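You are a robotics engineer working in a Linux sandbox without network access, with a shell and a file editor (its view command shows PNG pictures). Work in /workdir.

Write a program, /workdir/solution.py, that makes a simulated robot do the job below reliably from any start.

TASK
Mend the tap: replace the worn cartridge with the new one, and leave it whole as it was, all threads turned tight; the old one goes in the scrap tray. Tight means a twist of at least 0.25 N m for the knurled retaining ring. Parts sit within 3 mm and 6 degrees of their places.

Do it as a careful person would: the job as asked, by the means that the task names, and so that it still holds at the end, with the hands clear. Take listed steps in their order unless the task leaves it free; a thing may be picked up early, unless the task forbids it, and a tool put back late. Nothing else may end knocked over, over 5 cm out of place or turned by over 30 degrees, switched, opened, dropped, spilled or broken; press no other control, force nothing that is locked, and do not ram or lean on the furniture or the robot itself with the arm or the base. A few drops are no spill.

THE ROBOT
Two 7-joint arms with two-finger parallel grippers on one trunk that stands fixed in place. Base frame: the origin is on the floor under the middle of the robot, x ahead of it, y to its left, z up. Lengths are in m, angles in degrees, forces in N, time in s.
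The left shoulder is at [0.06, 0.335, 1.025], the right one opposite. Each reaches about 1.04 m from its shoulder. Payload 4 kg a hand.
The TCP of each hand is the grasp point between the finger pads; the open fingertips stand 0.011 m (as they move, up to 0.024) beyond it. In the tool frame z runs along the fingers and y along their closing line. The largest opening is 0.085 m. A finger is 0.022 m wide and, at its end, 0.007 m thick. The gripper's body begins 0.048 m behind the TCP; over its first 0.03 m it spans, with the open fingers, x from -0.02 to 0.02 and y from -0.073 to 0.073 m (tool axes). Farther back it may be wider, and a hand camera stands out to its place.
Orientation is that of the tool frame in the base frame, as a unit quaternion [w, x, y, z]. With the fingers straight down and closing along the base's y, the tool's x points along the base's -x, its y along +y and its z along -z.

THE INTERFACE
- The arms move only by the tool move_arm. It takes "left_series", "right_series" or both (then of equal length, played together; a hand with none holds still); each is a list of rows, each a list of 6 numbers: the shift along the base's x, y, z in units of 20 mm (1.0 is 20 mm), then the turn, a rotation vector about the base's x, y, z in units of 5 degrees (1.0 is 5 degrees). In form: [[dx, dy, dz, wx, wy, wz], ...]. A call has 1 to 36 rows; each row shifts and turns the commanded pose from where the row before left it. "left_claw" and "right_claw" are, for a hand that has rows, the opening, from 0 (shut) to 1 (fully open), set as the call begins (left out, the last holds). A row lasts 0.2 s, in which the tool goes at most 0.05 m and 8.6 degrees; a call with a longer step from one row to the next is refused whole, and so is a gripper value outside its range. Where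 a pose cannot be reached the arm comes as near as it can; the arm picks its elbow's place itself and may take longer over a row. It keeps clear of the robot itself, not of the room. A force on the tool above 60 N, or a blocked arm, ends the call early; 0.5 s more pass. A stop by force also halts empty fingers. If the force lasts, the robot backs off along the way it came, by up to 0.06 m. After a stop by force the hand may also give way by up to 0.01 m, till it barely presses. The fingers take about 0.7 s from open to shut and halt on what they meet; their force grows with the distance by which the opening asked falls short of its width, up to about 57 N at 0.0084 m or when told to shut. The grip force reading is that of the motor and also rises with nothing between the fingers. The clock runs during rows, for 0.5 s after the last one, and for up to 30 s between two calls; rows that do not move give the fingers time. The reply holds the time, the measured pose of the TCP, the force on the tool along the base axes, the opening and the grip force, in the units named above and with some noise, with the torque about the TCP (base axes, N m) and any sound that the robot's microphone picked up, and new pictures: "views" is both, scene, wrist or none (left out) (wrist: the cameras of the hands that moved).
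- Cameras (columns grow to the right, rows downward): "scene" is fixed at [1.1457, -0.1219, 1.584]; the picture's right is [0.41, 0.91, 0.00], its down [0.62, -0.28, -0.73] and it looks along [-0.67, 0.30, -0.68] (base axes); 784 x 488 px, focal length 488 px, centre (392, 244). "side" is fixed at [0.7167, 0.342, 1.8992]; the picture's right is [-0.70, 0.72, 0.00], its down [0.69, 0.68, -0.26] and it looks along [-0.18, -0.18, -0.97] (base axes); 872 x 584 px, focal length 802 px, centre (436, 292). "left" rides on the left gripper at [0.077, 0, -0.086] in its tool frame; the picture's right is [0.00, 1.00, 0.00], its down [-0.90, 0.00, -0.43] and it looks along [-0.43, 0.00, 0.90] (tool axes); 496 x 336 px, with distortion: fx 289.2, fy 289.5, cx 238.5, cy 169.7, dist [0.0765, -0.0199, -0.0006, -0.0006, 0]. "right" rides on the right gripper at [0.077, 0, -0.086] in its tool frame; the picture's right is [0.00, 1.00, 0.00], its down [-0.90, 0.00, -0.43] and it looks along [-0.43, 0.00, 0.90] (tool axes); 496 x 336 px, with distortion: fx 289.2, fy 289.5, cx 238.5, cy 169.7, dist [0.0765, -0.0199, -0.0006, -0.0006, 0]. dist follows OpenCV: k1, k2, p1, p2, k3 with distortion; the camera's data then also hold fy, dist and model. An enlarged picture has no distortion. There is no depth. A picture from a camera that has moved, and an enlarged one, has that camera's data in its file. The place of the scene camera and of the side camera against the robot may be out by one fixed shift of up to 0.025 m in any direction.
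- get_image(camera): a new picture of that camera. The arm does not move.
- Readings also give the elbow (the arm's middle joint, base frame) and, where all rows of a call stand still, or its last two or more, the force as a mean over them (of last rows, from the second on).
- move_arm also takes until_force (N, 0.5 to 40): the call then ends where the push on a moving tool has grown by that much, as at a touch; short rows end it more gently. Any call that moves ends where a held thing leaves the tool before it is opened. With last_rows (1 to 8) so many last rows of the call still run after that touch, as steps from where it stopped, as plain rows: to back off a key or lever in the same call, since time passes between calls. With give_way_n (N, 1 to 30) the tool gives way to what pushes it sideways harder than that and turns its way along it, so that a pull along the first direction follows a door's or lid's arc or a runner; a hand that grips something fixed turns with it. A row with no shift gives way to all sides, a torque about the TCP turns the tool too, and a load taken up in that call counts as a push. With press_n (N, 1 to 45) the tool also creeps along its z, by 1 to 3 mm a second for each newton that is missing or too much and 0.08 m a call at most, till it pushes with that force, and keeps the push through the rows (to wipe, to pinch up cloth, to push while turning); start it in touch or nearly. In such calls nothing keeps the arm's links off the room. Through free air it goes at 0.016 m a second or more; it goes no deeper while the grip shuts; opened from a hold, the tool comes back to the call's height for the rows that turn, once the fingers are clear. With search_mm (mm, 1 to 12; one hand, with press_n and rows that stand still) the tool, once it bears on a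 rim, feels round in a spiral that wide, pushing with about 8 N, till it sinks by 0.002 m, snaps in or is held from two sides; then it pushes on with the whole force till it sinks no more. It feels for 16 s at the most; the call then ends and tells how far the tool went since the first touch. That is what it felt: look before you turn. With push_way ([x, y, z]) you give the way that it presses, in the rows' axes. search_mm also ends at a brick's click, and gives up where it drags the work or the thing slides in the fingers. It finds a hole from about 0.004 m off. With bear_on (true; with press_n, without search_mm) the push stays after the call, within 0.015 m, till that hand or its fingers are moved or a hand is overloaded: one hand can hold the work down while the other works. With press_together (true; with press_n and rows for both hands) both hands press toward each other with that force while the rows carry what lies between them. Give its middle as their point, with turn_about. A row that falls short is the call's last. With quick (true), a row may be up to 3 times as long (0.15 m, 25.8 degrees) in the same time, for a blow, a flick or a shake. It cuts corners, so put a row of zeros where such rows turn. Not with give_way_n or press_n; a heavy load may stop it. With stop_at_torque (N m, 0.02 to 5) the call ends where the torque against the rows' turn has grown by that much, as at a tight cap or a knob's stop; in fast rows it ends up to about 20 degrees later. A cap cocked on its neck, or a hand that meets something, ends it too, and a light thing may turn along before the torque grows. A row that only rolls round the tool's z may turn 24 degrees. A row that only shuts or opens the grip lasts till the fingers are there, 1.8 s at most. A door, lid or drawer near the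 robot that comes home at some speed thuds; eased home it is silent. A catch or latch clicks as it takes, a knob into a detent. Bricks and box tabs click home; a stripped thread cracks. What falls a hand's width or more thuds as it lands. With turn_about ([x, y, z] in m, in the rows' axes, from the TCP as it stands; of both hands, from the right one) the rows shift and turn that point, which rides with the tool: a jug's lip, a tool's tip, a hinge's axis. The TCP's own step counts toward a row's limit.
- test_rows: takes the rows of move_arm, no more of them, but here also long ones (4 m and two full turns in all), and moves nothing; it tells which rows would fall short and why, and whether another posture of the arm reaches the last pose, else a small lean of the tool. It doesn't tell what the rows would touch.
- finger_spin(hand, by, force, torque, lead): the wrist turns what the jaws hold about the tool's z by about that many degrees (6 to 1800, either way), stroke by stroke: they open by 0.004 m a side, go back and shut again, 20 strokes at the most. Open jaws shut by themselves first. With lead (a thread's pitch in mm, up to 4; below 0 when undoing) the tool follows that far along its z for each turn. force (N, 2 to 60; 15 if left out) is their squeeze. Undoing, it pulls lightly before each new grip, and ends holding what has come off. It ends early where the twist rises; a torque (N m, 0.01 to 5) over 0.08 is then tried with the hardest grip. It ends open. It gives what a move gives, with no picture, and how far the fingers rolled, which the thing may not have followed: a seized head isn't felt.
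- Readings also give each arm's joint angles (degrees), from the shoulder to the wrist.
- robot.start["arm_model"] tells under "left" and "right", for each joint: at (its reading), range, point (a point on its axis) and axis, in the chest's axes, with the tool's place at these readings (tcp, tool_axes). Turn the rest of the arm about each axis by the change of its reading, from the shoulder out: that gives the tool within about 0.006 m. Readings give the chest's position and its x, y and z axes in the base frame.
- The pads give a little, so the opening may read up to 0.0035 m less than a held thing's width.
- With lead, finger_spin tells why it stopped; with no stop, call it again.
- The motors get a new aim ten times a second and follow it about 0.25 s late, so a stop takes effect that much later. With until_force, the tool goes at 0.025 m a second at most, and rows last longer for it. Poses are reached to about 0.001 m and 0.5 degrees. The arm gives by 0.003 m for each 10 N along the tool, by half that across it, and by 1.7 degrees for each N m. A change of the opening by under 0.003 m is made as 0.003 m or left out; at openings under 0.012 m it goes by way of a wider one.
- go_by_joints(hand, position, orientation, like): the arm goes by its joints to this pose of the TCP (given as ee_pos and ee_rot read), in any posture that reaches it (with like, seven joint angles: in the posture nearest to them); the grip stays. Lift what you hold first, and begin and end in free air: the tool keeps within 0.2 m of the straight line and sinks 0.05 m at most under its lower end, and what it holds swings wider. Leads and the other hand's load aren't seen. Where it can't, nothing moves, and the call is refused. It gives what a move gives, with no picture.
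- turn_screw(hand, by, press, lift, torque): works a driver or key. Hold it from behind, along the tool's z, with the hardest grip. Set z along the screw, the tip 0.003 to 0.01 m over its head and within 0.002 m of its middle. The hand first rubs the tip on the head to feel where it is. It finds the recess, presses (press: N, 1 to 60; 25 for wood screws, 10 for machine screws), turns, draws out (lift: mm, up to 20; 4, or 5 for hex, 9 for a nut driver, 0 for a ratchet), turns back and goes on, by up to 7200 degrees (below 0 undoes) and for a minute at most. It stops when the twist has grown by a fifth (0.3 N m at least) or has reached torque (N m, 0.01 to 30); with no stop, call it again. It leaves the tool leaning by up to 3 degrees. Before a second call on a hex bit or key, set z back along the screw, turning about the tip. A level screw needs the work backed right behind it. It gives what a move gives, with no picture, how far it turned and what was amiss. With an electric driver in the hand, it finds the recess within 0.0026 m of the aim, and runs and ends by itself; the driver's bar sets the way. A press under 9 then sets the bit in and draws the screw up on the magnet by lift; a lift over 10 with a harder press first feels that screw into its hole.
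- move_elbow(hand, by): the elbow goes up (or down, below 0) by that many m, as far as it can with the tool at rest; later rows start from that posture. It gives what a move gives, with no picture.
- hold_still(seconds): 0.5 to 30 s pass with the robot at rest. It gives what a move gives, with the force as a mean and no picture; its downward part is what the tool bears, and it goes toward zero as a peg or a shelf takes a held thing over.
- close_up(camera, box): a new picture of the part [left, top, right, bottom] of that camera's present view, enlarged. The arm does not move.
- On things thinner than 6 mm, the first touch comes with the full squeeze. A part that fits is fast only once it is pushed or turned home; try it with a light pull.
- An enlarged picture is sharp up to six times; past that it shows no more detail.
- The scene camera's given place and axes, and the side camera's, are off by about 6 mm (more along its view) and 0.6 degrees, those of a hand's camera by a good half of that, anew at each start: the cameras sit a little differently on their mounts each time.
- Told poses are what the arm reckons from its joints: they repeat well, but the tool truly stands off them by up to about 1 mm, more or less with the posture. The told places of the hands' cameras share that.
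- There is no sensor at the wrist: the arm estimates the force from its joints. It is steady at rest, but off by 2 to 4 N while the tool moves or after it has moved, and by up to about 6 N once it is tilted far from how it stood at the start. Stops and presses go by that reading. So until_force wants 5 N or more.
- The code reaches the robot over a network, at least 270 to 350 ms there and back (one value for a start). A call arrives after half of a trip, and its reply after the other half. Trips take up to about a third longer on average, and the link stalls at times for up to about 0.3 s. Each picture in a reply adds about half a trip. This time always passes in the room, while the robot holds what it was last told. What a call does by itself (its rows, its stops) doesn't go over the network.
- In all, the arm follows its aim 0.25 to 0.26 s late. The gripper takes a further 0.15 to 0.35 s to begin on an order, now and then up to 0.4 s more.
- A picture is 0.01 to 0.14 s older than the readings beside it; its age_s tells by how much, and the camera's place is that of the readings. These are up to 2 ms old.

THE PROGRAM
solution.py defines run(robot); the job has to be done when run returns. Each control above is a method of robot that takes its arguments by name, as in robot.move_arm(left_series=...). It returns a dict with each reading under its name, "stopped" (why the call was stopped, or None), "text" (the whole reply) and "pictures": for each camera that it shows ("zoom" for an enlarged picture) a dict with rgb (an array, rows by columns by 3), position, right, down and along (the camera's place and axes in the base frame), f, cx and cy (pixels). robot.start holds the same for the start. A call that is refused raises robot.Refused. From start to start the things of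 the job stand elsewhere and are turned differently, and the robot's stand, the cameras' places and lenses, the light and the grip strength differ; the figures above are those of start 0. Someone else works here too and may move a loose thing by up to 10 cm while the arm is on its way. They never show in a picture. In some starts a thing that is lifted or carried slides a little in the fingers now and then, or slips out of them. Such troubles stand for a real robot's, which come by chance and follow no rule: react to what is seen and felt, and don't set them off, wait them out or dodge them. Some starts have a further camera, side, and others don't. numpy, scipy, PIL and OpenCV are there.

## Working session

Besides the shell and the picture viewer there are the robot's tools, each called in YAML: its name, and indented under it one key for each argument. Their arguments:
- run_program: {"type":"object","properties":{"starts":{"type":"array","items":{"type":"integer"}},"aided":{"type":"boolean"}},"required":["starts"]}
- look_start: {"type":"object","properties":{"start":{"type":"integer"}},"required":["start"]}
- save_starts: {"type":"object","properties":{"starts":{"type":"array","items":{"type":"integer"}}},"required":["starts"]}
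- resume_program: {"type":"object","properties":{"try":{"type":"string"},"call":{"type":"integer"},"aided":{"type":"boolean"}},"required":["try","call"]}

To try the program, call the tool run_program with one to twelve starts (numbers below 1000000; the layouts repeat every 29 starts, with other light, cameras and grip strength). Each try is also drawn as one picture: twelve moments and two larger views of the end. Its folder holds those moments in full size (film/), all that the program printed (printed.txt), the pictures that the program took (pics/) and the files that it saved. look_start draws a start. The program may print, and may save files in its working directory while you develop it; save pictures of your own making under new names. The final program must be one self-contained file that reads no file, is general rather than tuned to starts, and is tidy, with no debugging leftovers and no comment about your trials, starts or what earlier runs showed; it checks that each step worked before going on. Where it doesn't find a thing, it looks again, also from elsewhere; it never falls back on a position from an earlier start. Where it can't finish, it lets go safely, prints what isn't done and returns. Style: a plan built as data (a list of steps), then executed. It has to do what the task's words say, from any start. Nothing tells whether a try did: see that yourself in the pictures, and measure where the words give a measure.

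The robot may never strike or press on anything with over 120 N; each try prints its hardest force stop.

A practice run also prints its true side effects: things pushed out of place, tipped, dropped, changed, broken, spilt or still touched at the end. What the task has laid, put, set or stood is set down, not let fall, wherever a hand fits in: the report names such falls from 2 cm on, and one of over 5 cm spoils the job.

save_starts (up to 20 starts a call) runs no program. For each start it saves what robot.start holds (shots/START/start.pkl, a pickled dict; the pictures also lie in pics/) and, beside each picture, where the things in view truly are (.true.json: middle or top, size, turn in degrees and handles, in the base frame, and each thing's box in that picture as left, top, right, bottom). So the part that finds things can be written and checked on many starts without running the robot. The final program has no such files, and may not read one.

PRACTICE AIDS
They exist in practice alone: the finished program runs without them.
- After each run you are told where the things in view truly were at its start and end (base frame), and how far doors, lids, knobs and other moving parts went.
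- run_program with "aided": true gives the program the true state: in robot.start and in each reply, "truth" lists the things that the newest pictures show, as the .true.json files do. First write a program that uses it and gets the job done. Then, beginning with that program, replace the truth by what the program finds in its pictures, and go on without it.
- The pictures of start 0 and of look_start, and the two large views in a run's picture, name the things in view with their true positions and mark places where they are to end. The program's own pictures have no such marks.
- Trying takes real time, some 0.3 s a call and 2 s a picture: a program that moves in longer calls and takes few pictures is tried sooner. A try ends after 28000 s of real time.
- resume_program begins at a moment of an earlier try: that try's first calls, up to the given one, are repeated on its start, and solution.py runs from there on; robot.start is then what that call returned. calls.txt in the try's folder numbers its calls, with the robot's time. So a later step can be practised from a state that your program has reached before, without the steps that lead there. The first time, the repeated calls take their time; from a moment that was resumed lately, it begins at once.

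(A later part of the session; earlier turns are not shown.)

run_program:
  starts: [0,3,7,9]
  aided: true

```text
start 0: the program ran to its end; ended at 583 s after 170 calls; force stops 0; side effects: none; picture: runs/016_start0/film.png
truly, at the start (base frame, m): new cartridge middle [0.637, 0.143, 0.885], turned -108.0 degrees; knurled retaining ring middle [0.583, 0.329, 0.962], turned -45.0 degrees; mixer handle middle [0.569, 0.344, 0.991], turned -45.0 degrees; mixer tap scrap top [0.829, 0.176, 0.854], turned -53.0 degrees; water hammer damper middle [0.237, 0.598, 0.896], turned -45.0 degrees; mixer tap middle [0.537, 0.354, 0.912], turned -45.0 degrees; damper holder middle [0.237, 0.598, 0.858], turned -45.0 degrees; spotlight with spliced lead middle [0.588, 0.545, 0.88], turned -41.0 degrees; stop end middle [0.286, 0.682, 0.866], turned -45.0 degrees; green handwheel middle [0.182, 0.646, 0.861], turned -45.0 degrees
truly, at the end (base frame, m): new cartridge middle [0.583, 0.329, 0.963], turned -91.0 degrees; knurled retaining ring middle [0.583, 0.329, 0.962], turned 62.0 degrees; mixer handle middle [0.568, 0.343, 0.991], turned -44.0 degrees; worn cartridge middle [0.829, 0.177, 0.89], turned -56.0 degrees; mixer tap scrap top [0.829, 0.176, 0.854], turned -53.0 degrees; mixer tap middle [0.536, 0.355, 0.912], turned -45.0 degrees; flat pencil middle [0.72, 0.383, 0.853], turned -36.0 degrees; 13 amp plug fuse middle [0.792, 0.453, 0.853], turned -25.0 degrees; spotlight with spliced lead middle [0.588, 0.545, 0.88], turned -41.0 degrees; scrap tray middle [0.829, 0.176, 0.864], turned -53.0 degrees; handles drawer middle [0.627, 0.433, 0.723], slid to 0.0 (shut 0.0, open 0.359); vice jaw middle [0.984, 0.247, 0.931], slid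 to 0.03 (shut 0.0, open 0.06); appliance tester switch middle [0.917, 0.549, 0.902], turned to -0.0 degrees (shut 0.0, open 24.0)
truly, parts that move: handles drawer slides from 0 (shut) to 359 (open) mm: 0 at the start, 0 to 0 on the way, 0 at the end; vice jaw slides from 0 (shut) to 60 (open) mm: 30 at the start, 30 to 30 on the way, 30 at the end; appliance tester switch turns from 0 (shut) to 24 (open) degrees: -0 at the start, -0 to -0 on the way, -0 at the end; appliance test button slides from 0 (shut) to 4 (open) mm: -0 at the start, -0 to -0 on the way, -0 at the end; abrasives drawer slides from 0 (shut) to 359 (open) mm: 0 at the start, 0 to 0 on the way, 0 at the end; vice handle turns from 0 (shut) to 3600 (open) degrees: 1800 at the start, 1800 to 1800 on the way, 1800 at the end; heat gun switch turns from 0 (shut) to 24 (open) degrees: -0 at the start, -0 to -0 on the way, -0 at the end
w 0.0499 g 54.9 []
  inhand grip worn cartridge [-3.6  0.2 27.7] yaw 135.9 tilt 0 w 0.0241
lean 18
  inhand up old [-3.4  0.2 27.9] yaw 136.3 tilt 0 w 0.0241
tray [0.829 0.176] [0.829, 0.176, 0.854]
  inhand down old [-3.5 -0.5 27.5] yaw 135.9 tilt 0 w 0.0241
touch 355.7 [0.8242 0.1774 0.9177] F [1.2, 0.8, 0.5] w 0.0241 g 56.6 []
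  inhand grip new cartridge [ 0.5  0.  28.6] yaw 90.4 tilt 0 w 0.0241
  inhand up new [ 0.8 -0.7 28.9] yaw 90.4 tilt 0 w 0.0241
  inhand down new [ 0.3 -1.1 28.9] yaw 90.0 tilt 0 w 0.0241
touch 386.8 [0.5829 0.3289 0.9928] F [0.1, -0.9, -0.2] w 0.0241 g 56.4 []
  new [0.584, 0.329, 0.964] 0
  inhand grip knurled retaining ring [-1.4 -0.4 17.9] yaw -165.8 tilt 0 w 0.0496
go 402.9 [0.6482 0.3944 0.9149] F [0.5, 0.6, -0.3] w 0.0 g 45.3 ['stopped in row 1 (left hand): the held thing left the tool; the commanded pose is now the ']
SLIP stopped in row 1 (left hand): the held thing left the tool; the commanded pose is now the measured one 402.9 [0.6482 0.3944 0.9149] 0.0
   now [('mixer handle', [0.709, 0.331, 0.867], 0), ('knurled retaining ring', [0.647, 0.395, 0.86], 0), ('worn cartridge', [0.829, 0.177, 0.89], 0), ('new cartridge', [0.584, 0.329, 0.964], 0)]
  inhand grip knurled retaining ring [-1.8 -1.  18.2] yaw -165.0 tilt 0 w 0.0493
  inhand down ring [-1.2 -0.2 18.7] yaw -165.2 tilt 1 w 0.0493
touch 433.0 [0.5839 0.3298 0.984 ] F [1.3, 0.3, 1.3] w 0.0493 g 56.1 []
  inhand on ring [-1.  -0.6 18. ] yaw -165.2 tilt 0 w 0.0493
start 438.1 [0.5835 0.3267 0.9836] F [0.6, -2.1, 6.3] w 0.0493 g 56.1 []
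spin 523.6 [0.583  0.3285 0.975 ] F [-0.2, 0.9, -0.5] w 0.0757 g 0.1 ['fingers rolled: 941.0', 'strokes: 7', 'stopped: the twist at the wrist rose to the torque asked for']
tighten [(1.1, 493)] spring 0.36
  ring [0.583, 0.329, 0.962] tap -45.0
  inhand grip mixer handle [-20.1  -4.4   9.2] yaw 168.7 tilt 0 w 0.0391
  inhand down handle [-20.2  -4.4  10. ] yaw 168.9 tilt 0 w 0.0391
touch 562.6 [0.5826 0.3288 1.0015] F [-0.3, -0.7, 0.5] w 0.0391 g 55.2 []
touch 571.9 [0.5829 0.3285 1.0336] F [0.1, 0.0, -0.1] w 0.0 g 41.6 []
press8 573.6 [0.5829 0.3284 1.0334] F [-1.3, 0.0, 8.1] w 0.0 g 47.1 []
press20 575.3 [0.5829 0.3283 1.0333] F [-4.1, 0.2, 20.1] w 0.0 g 46.5 []
press30 576.9 [0.5828 0.3284 1.0332] F [-6.4, 0.4, 30.6] w 0.0 g 46.8 []
press40 578.5 [0.5824 0.3284 1.032 ] F [-8.1, 1.0, 38.3] w 0.0 g 46.7 ['heard: snap']
END [('mixer handle', [0.568, 0.343, 0.991], -44.0), ('knurled retaining ring', [0.583, 0.329, 0.962], 62.0)] U 135.0

start 3: the program ran to its end; ended at 725 s after 173 calls; force stops 0; side effects: none; picture: runs/016_start3/film.png
truly, at the start (base frame, m): new cartridge middle [0.452, 0.021, 0.885], turned 20.0 degrees; knurled retaining ring middle [0.612, 0.053, 0.962], turned -135.0 degrees; mixer handle middle [0.626, 0.068, 0.991], turned -135.0 degrees; mixer tap scrap top [0.464, -0.136, 0.854], turned -155.0 degrees; scrap tray middle [0.464, -0.136, 0.864], turned -155.0 degrees; vice jaw middle [0.53, -0.347, 0.931], slid to 0.03 (shut 0.0, open 0.06); vice handle middle [0.471, -0.406, 0.925], turned to 1800.0 degrees (shut 0.0, open 3600.0); mixer tap middle [0.637, 0.1, 0.912], turned -135.0 degrees
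truly, at the end (base frame, m): new cartridge middle [0.608, 0.054, 0.963], turned -57.0 degrees; knurled retaining ring middle [0.647, 0.0, 0.868], turned -140.0 degrees; mixer handle middle [0.634, 0.066, 0.986], turned -131.0 degrees; worn cartridge middle [0.464, -0.137, 0.89], turned -157.0 degrees; mixer tap scrap top [0.464, -0.136, 0.854], turned -155.0 degrees; mixer tap middle [0.635, 0.101, 0.912], turned -136.0 degrees; flat pencil middle [0.673, -0.078, 0.853], turned -127.0 degrees; scrap tray middle [0.464, -0.136, 0.864], turned -155.0 degrees; 13 amp plug fuse middle [0.735, -0.155, 0.853], turned -115.0 degrees; spotlight with spliced lead middle [0.827, 0.049, 0.88], turned -131.0 degrees; vice handle middle [0.471, -0.406, 0.925], turned to 1800.0 degrees (shut 0.0, open 3600.0); vice jaw middle [0.53, -0.347, 0.931], slid to 0.03 (shut 0.0, open 0.06); appliance tester switch middle [0.832, -0.28, 0.902], turned to -0.0 degrees (shut 0.0, open 24.0)
truly, parts that move: vice jaw slides from 0 (shut) to 60 (open) mm: 30 at the start, 30 to 30 on the way, 30 at the end; vice handle turns from 0 (shut) to 3600 (open) degrees: 1800 at the start, 1800 to 1800 on the way, 1800 at the end; handles drawer slides from 0 (shut) to 359 (open) mm: 0 at the start, 0 to 0 on the way, 0 at the end; appliance tester switch turns from 0 (shut) to 24 (open) degrees: -0 at the start, -0 to -0 on the way, -0 at the end; appliance test button slides from 0 (shut) to 4 (open) mm: -0 at the start, -0 to -0 on the way, -0 at the end

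  inhand grip knurled retaining ring [ 0.4  0.8 13. ] yaw 134.2 tilt 0 w 0.0496
  inhand up ring [ 0.7  0.4 12.9] yaw 134.2 tilt 0 w 0.0496
  inhand down knurled retaining ring [-0.6  0.1 13.8] yaw 134.4 tilt 0 w 0.0496
touch 371.9 [0.7247 0.2944 0.8731] F [0.7, 0.8, 1.6] w 0.0493 g 38.5 []
  inhand grip worn cartridge [-0.1 -0.1 28.7] yaw 72.4 tilt 0 w 0.0241
lean 0
  inhand up old [ 0.1  0.  28.4] yaw 72.4 tilt 0 w 0.0241
tray [ 0.464 -0.136] [0.464, -0.136, 0.854]
  inhand down old [-0.4 -0.1 29.2] yaw 72.5 tilt 0 w 0.0241
touch 399.0 [ 0.4643 -0.1367  0.9187] F [-1.0, -0.4, 0.8] w 0.0241 g 39.2 []
  inhand grip new cartridge [ 1.1 -0.1 28.6] yaw -121.4 tilt 0 w 0.0235
  inhand up new [ 0.5  0.4 29.1] yaw -121.3 tilt 0 w 0.0235
  inhand down new [ 1.1 -0.1 29.7] yaw -120.7 tilt 0 w 0.0235
touch 426.2 [0.6112 0.0532 1.0267] F [0.1, 0.1, 1.4] w 0.0235 g 38.9 []
  new [0.595, 0.058, 0.986] 32
  inhand grip knurled retaining ring [-0.2  0.  13. ] yaw 134.4 tilt 0 w 0.0493
  inhand down ring [-0.8  0.  13.4] yaw 134.2 tilt 0 w 0.0493
touch 452.1 [0.6123 0.0533 1.0288] F [-1.1, -0.5, 1.9] w 0.0493 g 38.2 []
  inhand on ring [-0.4  0.  12.8] yaw 134.2 tilt 0 w 0.0493
start 457.1 [0.6108 0.0532 1.0273] F [-5.9, 1.0, 6.0] w 0.0493 g 39.1 []
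grip 459.0 [0.6111 0.0536 1.0272] F [-1.2, -0.2, -1.0] w 0.0689 g 0.0 ['heard: thud']
spin 529.8 [0.6091 0.0546 0.9884] F [-0.3, -0.2, 1.5] w 0.0356 g 0.0 ['fingers rolled: 960.0', 'strokes: 6']
spin 602.5 [0.6077 0.056  0.9895] F [-0.7, -0.5, 0.0] w 0.0356 g 0.1 ['fingers rolled: 900.0', 'strokes: 6']
spin 662.0 [0.6083 0.0551 0.9894] F [0.4, -0.1, 1.1] w 0.0353 g 0.1 ['fingers rolled: 720.0', 'strokes: 5']
tighten [(1.4, 420)] spring 1.17
  ring [0.647, 0.0, 0.869] tap -136.0
  inhand grip mixer handle [-20.3  -4.3   9.3] yaw 168.3 tilt 0 w 0.0392
  inhand down handle [-20.1  -4.9   9.7] yaw 168.4 tilt 0 w 0.0392
touch 702.7 [0.6118 0.0531 1.0163] F [0.3, 0.4, 1.9] w 0.0392 g 38.9 []
touch 713.1 [0.6126 0.0535 1.0456] F [-0.1, -1.1, 2.5] w 0.0 g 30.9 []
press8 714.8 [0.6128 0.053  1.0456] F [0.9, -0.5, 8.1] w 0.0 g 30.7 []
press20 716.6 [0.6139 0.0531 1.045 ] F [0.2, 0.0, 19.0] w 0.0 g 30.9 []
press30 718.3 [0.6142 0.0527 1.0448] F [0.4, 0.6, 29.3] w 0.0 g 30.6 []
press40 720.0 [0.6151 0.053  1.0446] F [0.4, 0.1, 38.4] w 0.0 g 30.9 []
press45 721.7 [0.6155 0.053  1.0443] F [-1.2, 1.0, 44.6] w 0.0 g 30.2 []
END [('mixer handle', [0.634, 0.066, 0.986], -131.0), ('knurled retaining ring', [0.647, 0.0, 0.868], -140.0)] U 45.0

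start 7: the program ran to its end; ended at 570 s after 161 calls; force stops 0; side effects: none; picture: runs/016_start7/film.png
truly, at the start (base frame, m): new cartridge middle [0.466, 0.052, 0.885], turned -52.0 degrees; knurled retaining ring middle [0.612, 0.124, 0.962], turned -135.0 degrees; mixer handle middle [0.626, 0.139, 0.991], turned -135.0 degrees; mixer tap scrap top [0.402, -0.032, 0.854], turned -141.0 degrees; scrap tray middle [0.402, -0.032, 0.864], turned -141.0 degrees; vice jaw middle [0.529, -0.277, 0.931], slid to 0.03 (shut 0.0, open 0.06); vice handle middle [0.471, -0.335, 0.925], turned to 1800.0 degrees (shut 0.0, open 3600.0)
truly, at the end (base frame, m): new cartridge middle [0.612, 0.124, 0.963], turned -28.0 degrees; knurled retaining ring middle [0.611, 0.124, 0.962], turned -128.0 degrees; mixer handle middle [0.626, 0.138, 0.991], turned -136.0 degrees; worn cartridge middle [0.403, -0.032, 0.89], turned -161.0 degrees; mixer tap scrap top [0.402, -0.032, 0.854], turned -141.0 degrees; mixer tap middle [0.637, 0.171, 0.912], turned -135.0 degrees; flat pencil middle [0.673, -0.007, 0.853], turned -127.0 degrees; spotlight with spliced lead middle [0.827, 0.119, 0.88], turned -131.0 degrees; 13 amp plug fuse middle [0.735, -0.085, 0.853], turned -115.0 degrees; scrap tray middle [0.402, -0.032, 0.864], turned -141.0 degrees; vice handle middle [0.471, -0.335, 0.925], turned to 1800.0 degrees (shut 0.0, open 3600.0); vice jaw middle [0.529, -0.277, 0.931], slid to 0.03 (shut 0.0, open 0.06); appliance tester switch middle [0.832, -0.209, 0.902], turned to -0.0 degrees (shut 0.0, open 24.0)
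truly, parts that move: vice jaw slides from 0 (shut) to 60 (open) mm: 30 at the start, 30 to 30 on the way, 30 at the end; vice handle turns from 0 (shut) to 3600 (open) degrees: 1800 at the start, 1800 to 1800 on the way, 1800 at the end; handles drawer slides from 0 (shut) to 359 (open) mm: 0 at the start, 0 to 0 on the way, 0 at the end; appliance tester switch turns from 0 (shut) to 24 (open) degrees: -0 at the start, -0 to -0 on the way, -0 at the end; appliance test button slides from 0 (shut) to 4 (open) mm: -0 at the start, -0 to -0 on the way, -0 at the end; heat gun switch turns from 0 (shut) to 24 (open) degrees: -0 at the start, -0 to -0 on the way, -0 at the end
ngers rolled: -20.0', 'strokes: 2', 'stopped: it turns too hard, or the strokes slip, at about 1.60 N m']
spin 305.4 [0.612  0.1209 0.9834] F [1.1, 0.6, -1.3] w 0.0749 g 0.1 ['fingers rolled: -33.0', 'strokes: 3', 'stopped: it turns too hard, or the strokes slip, at about 1.64 N m']
  inhand up ring [-1.4 -2.2 16.8] yaw 155.2 tilt 0 w 0.0509
  inhand down knurled retaining ring [-2.7 -1.5 18.2] yaw 155.3 tilt 0 w 0.0509
touch 321.6 [0.676  0.0612 0.8782] F [1.6, 1.1, 1.1] w 0.0509 g 61.7 []
  inhand grip worn cartridge [ 1.1 -1.2 29.4] yaw 65.7 tilt 1 w 0.0239
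lean 0
  inhand up old [ 0.4 -1.5 29.7] yaw 65.7 tilt 0 w 0.0239
tray [ 0.402 -0.032] [0.402, -0.032, 0.854]
  inhand down old [ 1.  -0.8 30. ] yaw 65.8 tilt 0 w 0.0239
touch 346.6 [ 0.4022 -0.0321  0.919 ] F [2.0, 1.0, 1.8] w 0.0239 g 62.8 []
  inhand grip new cartridge [ 0.5 -0.9 29.5] yaw 163.2 tilt 0 w 0.0236
  inhand up new [ 0.1 -1.6 30.1] yaw 164.2 tilt 0 w 0.0236
  inhand down new [-0.6 -1.7 29.7] yaw 164.1 tilt 1 w 0.0236
touch 373.7 [0.6114 0.1229 1.0243] F [0.3, -1.7, 0.5] w 0.0236 g 62.4 []
  new [0.611, 0.123, 0.963] 0
  inhand grip knurled retaining ring [ 0.4 -2.1 12.9] yaw 155.5 tilt 0 w 0.0509
  inhand down ring [ 2.5 -0.5 12.6] yaw 155.1 tilt 1 w 0.0509
touch 405.3 [0.6128 0.1237 0.9924] F [1.3, 0.1, 3.3] w 0.0509 g 61.3 []
  inhand on ring [ 2.5 -0.6 12.4] yaw 155.0 tilt 0 w 0.0509
start 410.1 [0.6119 0.121  0.992 ] F [0.3, -2.9, 7.8] w 0.0509 g 61.0 []
spin 486.3 [0.6105 0.1219 0.9724] F [2.4, 1.4, 0.6] w 0.0737 g 0.1 ['fingers rolled: 970.0', 'strokes: 6']
spin 515.1 [0.6109 0.1218 0.9719] F [3.6, 0.2, -0.2] w 0.0733 g 0.1 ['fingers rolled: 95.0', 'strokes: 3', 'stopped: the twist at the wrist rose to the torque asked for']
tighten [(1.1, 509)] spring 1.06
  ring [0.611, 0.124, 0.962] tap -135.0
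  inhand grip mixer handle [20.7  3.7  9.1] yaw -11.1 tilt 0 w 0.0391
  inhand down handle [20.3  3.8  9.3] yaw -11.1 tilt 0 w 0.0391
touch 550.6 [0.6122 0.1234 1.0011] F [1.0, 2.0, 0.4] w 0.0391 g 61.1 []
touch 560.0 [0.6122 0.124  1.035 ] F [2.0, 1.3, 1.8] w 0.0 g 47.9 []
press8 561.7 [0.6123 0.124  1.0348] F [0.9, 1.6, 7.2] w 0.0 g 52.9 []
press20 563.3 [0.6122 0.1242 1.0346] F [-2.1, 3.2, 18.4] w 0.0 g 53.3 []
press30 565.0 [0.6121 0.1243 1.0345] F [-2.8, 3.8, 28.9] w 0.0 g 52.4 []
press40 566.5 [0.6115 0.1245 1.0334] F [-5.1, 4.1, 38.0] w 0.0 g 52.6 ['heard: snap']
END [('mixer handle', [0.626, 0.138, 0.991], -136.0), ('knurled retaining ring', [0.611, 0.124, 0.962], -128.0)] U 45.0

start 9: the program ran to its end; ended at 536 s after 156 calls; force stops 0; side effects: none; picture: runs/016_start9/film.png
truly, at the start (base frame, m): new cartridge middle [0.636, -0.357, 0.885], turned -103.0 degrees; knurled retaining ring middle [0.645, -0.23, 0.962], turned -90.0 degrees; mixer handle middle [0.645, -0.209, 0.991], turned -90.0 degrees; mixer tap scrap top [0.643, -0.496, 0.854], turned -83.0 degrees; water hammer damper middle [0.59, 0.205, 0.896], turned -90.0 degrees; damper holder middle [0.59, 0.205, 0.858], turned -90.0 degrees; mixer tap middle [0.63, -0.179, 0.912], turned -90.0 degrees; scrap tray middle [0.643, -0.496, 0.864], turned -83.0 degrees; green handwheel middle [0.585, 0.278, 0.861], turned -90.0 degrees; stop end middle [0.685, 0.23, 0.866], turned -90.0 degrees; spotlight with spliced lead middle [0.801, -0.08, 0.88], turned -86.0 degrees
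truly, at the end (base frame, m): new cartridge middle [0.645, -0.229, 0.963], turned -91.0 degrees; knurled retaining ring middle [0.645, -0.23, 0.962], turned 12.0 degrees; mixer handle middle [0.645, -0.209, 0.991], turned -89.0 degrees; worn cartridge middle [0.643, -0.496, 0.89], turned -115.0 degrees; mixer tap scrap top [0.643, -0.496, 0.854], turned -83.0 degrees; mixer tap middle [0.63, -0.179, 0.912], turned -90.0 degrees; flat pencil middle [0.778, -0.278, 0.853], turned -82.0 degrees; 13 amp plug fuse middle [0.88, -0.29, 0.853], turned -70.0 degrees; spotlight with spliced lead middle [0.801, -0.08, 0.88], turned -86.0 degrees; scrap tray middle [0.643, -0.496, 0.864], turned -83.0 degrees; handles drawer middle [0.75, -0.187, 0.723], slid to 0.0 (shut 0.0, open 0.359); vice jaw middle [0.87, -0.571, 0.931], slid to 0.03 (shut 0.0, open 0.06); appliance tester switch middle [1.036, -0.31, 0.902], turned to -0.0 degrees (shut 0.0, open 24.0)
truly, parts that move: handles drawer slides from 0 (shut) to 359 (open) mm: 0 at the start, 0 to 0 on the way, 0 at the end; vice jaw slides from 0 (shut) to 60 (open) mm: 30 at the start, 30 to 30 on the way, 30 at the end; appliance tester switch turns from 0 (shut) to 24 (open) degrees: -0 at the start, -0 to -0 on the way, -0 at the end; appliance test button slides from 0 (shut) to 4 (open) mm: -0 at the start, -0 to -0 on the way, -0 at the end; abrasives drawer slides from 0 (shut) to 359 (open) mm: 0 at the start, 0 to 0 on the way, 0 at the end; heat gun switch turns from 0 (shut) to 24 (open) degrees: -0 at the start, -0 to -0 on the way, -0 at the end; vice handle turns from 0 (shut) to 3600 (open) degrees: 1800 at the start, 1800 to 1800 on the way, 1800 at the end
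N m']
spin 287.6 [ 0.6461 -0.2301  0.9818] F [-0.1, 0.7, 0.5] w 0.0637 g 0.1 ['fingers rolled: -23.0', 'strokes: 2', 'stopped: it turns too hard, or the strokes slip, at about 1.31 N m']
  inhand up ring [-1.1 -0.  15.9] yaw 133.8 tilt 0 w 0.0496
  inhand down knurled retaining ring [-1.  -0.4 15.7] yaw 133.6 tilt 0 w 0.0496
touch 303.3 [ 0.7353 -0.3992  0.8762] F [0.2, -1.2, 4.1] w 0.0496 g 52.1 []
  inhand grip worn cartridge [ 0.2 -0.6 28.9] yaw 79.8 tilt 0 w 0.0237
lean 0
  inhand up old [ 0.8 -0.4 29.7] yaw 79.8 tilt 0 w 0.0237
tray [ 0.643 -0.496] [0.643, -0.496, 0.854]
  inhand down old [-0.1 -0.5 28.9] yaw 80.1 tilt 0 w 0.0237
touch 329.5 [ 0.6422 -0.4968  0.9189] F [-1.0, 0.3, 5.0] w 0.0237 g 53.2 []
  inhand grip new cartridge [ 0.4 -0.1 29.1] yaw 79.4 tilt 0 w 0.0237
  inhand up new [-0.1 -0.5 30. ] yaw 79.4 tilt 0 w 0.0237
  inhand down new [-0.6 -0.6 30.3] yaw 79.2 tilt 0 w 0.0237
touch 358.6 [ 0.6453 -0.2296  0.9929] F [0.2, -1.5, 3.2] w 0.0237 g 52.6 []
  new [0.645, -0.229, 0.963] 0
  inhand grip knurled retaining ring [ 0.3 -0.8 13.4] yaw 134.4 tilt 0 w 0.0493
  inhand down ring [ 0.6 -0.3 13.6] yaw 133.8 tilt 0 w 0.0493
touch 388.9 [ 0.6451 -0.2302  0.9794] F [-1.3, 1.5, 2.2] w 0.0493 g 51.7 []
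  inhand on ring [ 0.1 -0.1 13.4] yaw 133.8 tilt 0 w 0.0493
start 393.9 [ 0.6451 -0.2305  0.9787] F [-1.6, -0.5, 6.3] w 0.0493 g 52.8 []
spin 478.8 [ 0.6452 -0.2301  0.9746] F [0.0, 0.8, 1.5] w 0.0755 g 0.0 ['fingers rolled: 932.0', 'strokes: 7', 'stopped: the twist at the wrist rose to the torque asked for']
tighten [(1.5, 493)] spring 1.28
  ring [0.645, -0.23, 0.962] tap -90.0
  inhand grip mixer handle [20.7  3.9 12.4] yaw -10.8 tilt 0 w 0.0392
  inhand down handle [21.1  4.  12.1] yaw -10.9 tilt 0 w 0.0392
touch 515.3 [ 0.6446 -0.23    1.0048] F [-2.0, -0.8, 0.1] w 0.0392 g 51.1 []
touch 525.9 [ 0.6448 -0.2301  1.0331] F [-1.2, 1.0, 3.8] w 0.0 g 43.0 []
press8 527.5 [ 0.6449 -0.2301  1.033 ] F [-1.3, 0.9, 7.9] w 0.0 g 42.3 []
press20 529.2 [ 0.645  -0.23    1.0328] F [-3.5, 0.3, 19.8] w 0.0 g 42.7 []
press30 530.8 [ 0.6448 -0.23    1.0327] F [-5.3, -0.1, 28.7] w 0.0 g 43.1 []
press40 532.5 [ 0.6443 -0.2301  1.0318] F [-5.6, 0.0, 39.6] w 0.0 g 42.9 ['heard: snap']
by 533.9 [ 0.645  -0.2303  1.0551] F [1.2, 1.6, 0.8] w 0.0 g 39.4 ['heard: pop']
go 535.3 [ 0.6443 -0.2302  1.0993] F [-0.9, -1.4, 0.8] w 0.0848 g 0.1 ['heard: snap']
END [('mixer handle', [0.645, -0.209, 0.991], -89.0), ('knurled retaining ring', [0.645, -0.23, 0.962], 12.0)] U 90.0
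```

```bash
cd /workdir; for d in $(ls -d runs/* | tail -4); do echo == $d; grep -v '^spot\|inhand grip\|^tray\|^touch\|^  File\|^    ' $d/printed.txt | cut -c1-170 | head -22; done
```

```text
== runs/016_start0
tap [0.583 0.329] [0.583, 0.329, 0.962]
pull 53.2 [0.5842 0.3277 1.0008] F [-0.5, -2.4, -9.0] w 0.0391 g 55.5 []
pull 54.3 [0.5842 0.3277 1.0008] F [-0.3, -2.5, -12.5] w 0.0391 g 55.7 []
pull 55.4 [0.5843 0.3285 1.0099] F [-1.1, -2.9, -2.6] w 0.0391 g 55.9 ['heard: pop']
  inhand up handle [-21.7  -4.7   9.2] yaw 168.8 tilt 0 w 0.0391
  inhand down mixer handle [-22.4  -4.5   9.9] yaw 168.7 tilt 0 w 0.0391
tap now [0.583, 0.329, 0.962]
spin 142.9 [0.5834 0.3287 0.9789] F [-1.3, 0.0, -0.4] w 0.0737 g 0.1 ['fingers rolled: -800.0', 'strokes: 5']
spin 213.2 [0.5825 0.3273 0.9807] F [0.8, 0.5, 0.1] w 0.0731 g 0.1 ['fingers rolled: -392.0', 'strokes: 6', 'stopped: it turns too hard, or the strokes slip, at about 1.5
spin 249.6 [0.5822 0.3279 0.9822] F [0.0, 0.8, 0.1] w 0.0745 g 0.0 ['fingers rolled: -87.0', 'strokes: 4', 'stopped: it turns too hard, or the strokes slip, at about 1.47
spin 263.5 [0.5821 0.3277 0.9823] F [0.4, 0.1, -0.9] w 0.0739 g 0.2 ['fingers rolled: -7.0', 'strokes: 2', 'stopped: it turns too hard, or the strokes slip, at about 1.31
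spin 277.5 [0.582  0.3268 0.9826] F [0.0, 1.0, -0.6] w 0.0644 g 0.0 ['fingers rolled: -22.0', 'strokes: 2', 'stopped: it turns too hard, or the strokes slip, at about 1.5
spin 314.0 [0.5819 0.3278 0.9829] F [-0.2, 0.6, 0.7] w 0.0745 g 0.0 ['fingers rolled: -86.0', 'strokes: 4', 'stopped: it turns too hard, or the strokes slip, at about 1.5
  inhand up ring [ 1.6  0.3 17.5] yaw -169.5 tilt 1 w 0.0499
  inhand down knurled retaining ring [ 0.9 -0.9 16.8] yaw -168.8 tilt 0 w 0.0499
lean 18
  inhand up old [-3.4  0.2 27.9] yaw 136.3 tilt 0 w 0.0241
  inhand down old [-3.5 -0.5 27.5] yaw 135.9 tilt 0 w 0.0241
  inhand up new [ 0.8 -0.7 28.9] yaw 90.4 tilt 0 w 0.0241
  inhand down new [ 0.3 -1.1 28.9] yaw 90.0 tilt 0 w 0.0241
  new [0.584, 0.329, 0.964] 0
go 402.9 [0.6482 0.3944 0.9149] F [0.5, 0.6, -0.3] w 0.0 g 45.3 ['stopped in row 1 (left hand): the held thing left the tool; the commanded pose is now the ']
== runs/016_start3
tap [0.612 0.053] [0.612, 0.053, 0.962]
pull 58.5 [0.6115 0.0526 1.0001] F [2.1, -2.2, -7.3] w 0.0392 g 38.2 []
pull 59.6 [0.6115 0.0526 1.0001] F [2.3, -2.4, -9.9] w 0.0392 g 38.6 []
pull 60.7 [0.6115 0.0526 1.0001] F [2.4, -2.5, -12.4] w 0.0392 g 38.3 []
pull 62.0 [0.6114 0.0532 1.0114] F [0.9, 0.3, -0.7] w 0.0392 g 38.6 ['heard: pop']
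  inhand up handle [21.2  3.6  9.2] yaw -11.3 tilt 0 w 0.0392
  inhand down mixer handle [21.4  3.7  8.8] yaw -11.1 tilt 0 w 0.0392
tap now [0.612, 0.053, 0.962]
spin 153.4 [0.6122 0.0531 0.9796] F [0.7, -0.6, 0.4] w 0.0736 g 0.1 ['fingers rolled: -780.0', 'strokes: 5']
spin 218.3 [0.6112 0.0534 0.9816] F [0.1, -0.1, 1.1] w 0.0739 g 0.0 ['fingers rolled: -406.0', 'strokes: 5']
spin 259.1 [0.6115 0.0535 0.9824] F [0.5, -0.8, 1.4] w 0.0739 g 0.1 ['fingers rolled: -132.0', 'strokes: 5', 'stopped: it turns too hard, or the strokes slip, at about 1.
spin 272.9 [0.6113 0.0532 0.9828] F [-0.8, -0.9, 0.2] w 0.0641 g 0.0 ['fingers rolled: -23.0', 'strokes: 2', 'stopped: it turns too hard, or the strokes slip, at about 1.
spin 334.9 [0.5979 0.0207 1.0001] F [-0.4, 0.5, 1.3] w 0.0 g 31.1 ['fingers rolled: -228.0', 'strokes: 6', 'stopped: the grip shut on nothing']
spin 337.3 [0.5979 0.0207 1.0001] F [-0.5, 0.2, 1.1] w 0.0 g 31.0 ['fingers rolled: 0.0', 'strokes: 0', 'stopped: the jaws are shut, and hold nothing']
SLIP width 342.8 [0.5977 0.021  1.0445] 0.0
   now [('mixer handle', [0.613, -0.073, 0.867], 0), ('knurled retaining ring', [0.608, 0.054, 0.966], 0), ('worn cartridge', [0.608, 0.054, 0.963], 0), ('new cartridge',
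  inhand up ring [ 0.7  0.4 12.9] yaw 134.2 tilt 0 w 0.0496
  inhand down knurled retaining ring [-0.6  0.1 13.8] yaw 134.4 tilt 0 w 0.0496
lean 0
  inhand up old [ 0.1  0.  28.4] yaw 72.4 tilt 0 w 0.0241
  inhand down old [-0.4 -0.1 29.2] yaw 72.5 tilt 0 w 0.0241
  inhand up new [ 0.5  0.4 29.1] yaw -121.3 tilt 0 w 0.0235
== runs/016_start7
tap [0.612 0.124] [0.612, 0.124, 0.962]
pull 57.0 [0.6121 0.1237 1.0004] F [5.3, -0.1, -6.1] w 0.0391 g 61.3 []
pull 58.0 [0.6121 0.1237 1.0004] F [5.1, -0.4, -10.6] w 0.0391 g 61.3 []
pull 59.0 [0.6116 0.1237 1.0098] F [1.8, -1.9, -0.4] w 0.0391 g 61.5 ['heard: pop']
  inhand up handle [20.   3.9  9.6] yaw -11.5 tilt 0 w 0.0391
  inhand down mixer handle [21.1  3.5 10. ] yaw -11.5 tilt 0 w 0.0391
tap now [0.612, 0.124, 0.962]
spin 152.6 [0.6115 0.1228 0.98  ] F [1.9, 1.3, -0.6] w 0.0756 g 0.1 ['fingers rolled: -780.0', 'strokes: 5']
spin 224.2 [0.6118 0.1211 0.983 ] F [1.2, 0.1, -1.3] w 0.0749 g 0.0 ['fingers rolled: -391.0', 'strokes: 6', 'stopped: it turns too hard, or the strokes slip, at about 1.
spin 239.2 [0.6123 0.1218 0.9832] F [-0.2, -0.1, 0.1] w 0.0752 g 0.1 ['fingers rolled: -20.0', 'strokes: 2', 'stopped: it turns too hard, or the strokes slip, at about 1.
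spin 264.8 [0.612  0.1213 0.9833] F [0.3, 1.4, 0.6] w 0.0749 g 0.1 ['fingers rolled: -32.0', 'strokes: 3', 'stopped: it turns too hard, or the strokes slip, at about 1.65
spin 279.9 [0.6124 0.1217 0.9835] F [0.3, -0.6, -2.4] w 0.0752 g 0.1 ['fingers rolled: -20.0', 'strokes: 2', 'stopped: it turns too hard, or the strokes slip, at about 1.
spin 305.4 [0.612  0.1209 0.9834] F [1.1, 0.6, -1.3] w 0.0749 g 0.1 ['fingers rolled: -33.0', 'strokes: 3', 'stopped: it turns too hard, or the strokes slip, at about 1.6
  inhand up ring [-1.4 -2.2 16.8] yaw 155.2 tilt 0 w 0.0509
  inhand down knurled retaining ring [-2.7 -1.5 18.2] yaw 155.3 tilt 0 w 0.0509
lean 0
  inhand up old [ 0.4 -1.5 29.7] yaw 65.7 tilt 0 w 0.0239
  inhand down old [ 1.  -0.8 30. ] yaw 65.8 tilt 0 w 0.0239
  inhand up new [ 0.1 -1.6 30.1] yaw 164.2 tilt 0 w 0.0236
  inhand down new [-0.6 -1.7 29.7] yaw 164.1 tilt 1 w 0.0236
  new [0.611, 0.123, 0.963] 0
  inhand down ring [ 2.5 -0.5 12.6] yaw 155.1 tilt 1 w 0.0509
== runs/016_start9
tap [ 0.645 -0.23 ] [0.645, -0.23, 0.962]
pull 48.0 [ 0.6448 -0.2295  1.0007] F [-2.3, -0.9, -13.4] w 0.0392 g 53.0 []
pull 49.1 [ 0.6453 -0.2297  1.0122] F [-1.8, 1.4, -0.3] w 0.0392 g 52.4 ['heard: pop']
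  inhand up handle [-20.7  -3.9   9.3] yaw 168.6 tilt 0 w 0.0392
  inhand down mixer handle [-20.3  -3.8   9.7] yaw 168.7 tilt 1 w 0.0392
tap now [0.645, -0.23, 0.962]
spin 138.6 [ 0.6451 -0.2302  0.9791] F [-1.1, -1.0, 1.5] w 0.0744 g 0.0 ['fingers rolled: -780.0', 'strokes: 5']
spin 219.6 [ 0.6454 -0.2312  0.9807] F [-1.3, -1.3, 1.7] w 0.0736 g 0.0 ['fingers rolled: -426.0', 'strokes: 7', 'stopped: it turns too hard, or the strokes slip, at abou
spin 234.5 [ 0.6459 -0.2306  0.9809] F [-0.8, 2.0, 2.8] w 0.0755 g 0.1 ['fingers rolled: -29.0', 'strokes: 2', 'stopped: it turns too hard, or the strokes slip, at about 
spin 249.5 [ 0.6456 -0.2302  0.9811] F [-0.1, 0.4, 1.4] w 0.0752 g 0.1 ['fingers rolled: -29.0', 'strokes: 2', 'stopped: it turns too hard, or the strokes slip, at about 
spin 273.5 [ 0.6458 -0.2305  0.9814] F [-0.9, 0.7, 1.3] w 0.0749 g 0.1 ['fingers rolled: -34.0', 'strokes: 3', 'stopped: it turns too hard, or the strokes slip, at about 
spin 287.6 [ 0.6461 -0.2301  0.9818] F [-0.1, 0.7, 0.5] w 0.0637 g 0.1 ['fingers rolled: -23.0', 'strokes: 2', 'stopped: it turns too hard, or the strokes slip, at about 
  inhand up ring [-1.1 -0.  15.9] yaw 133.8 tilt 0 w 0.0496
  inhand down knurled retaining ring [-1.  -0.4 15.7] yaw 133.6 tilt 0 w 0.0496
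lean 0
  inhand up old [ 0.8 -0.4 29.7] yaw 79.8 tilt 0 w 0.0237
  inhand down old [-0.1 -0.5 28.9] yaw 80.1 tilt 0 w 0.0237
  inhand up new [-0.1 -0.5 30. ] yaw 79.4 tilt 0 w 0.0237
  inhand down new [-0.6 -0.6 30.3] yaw 79.2 tilt 0 w 0.0237
  new [0.645, -0.229, 0.963] 0
  inhand down ring [ 0.6 -0.3 13.6] yaw 133.8 tilt 0 w 0.0493
  inhand on ring [ 0.1 -0.1 13.4] yaw 133.8 tilt 0 w 0.0493
```

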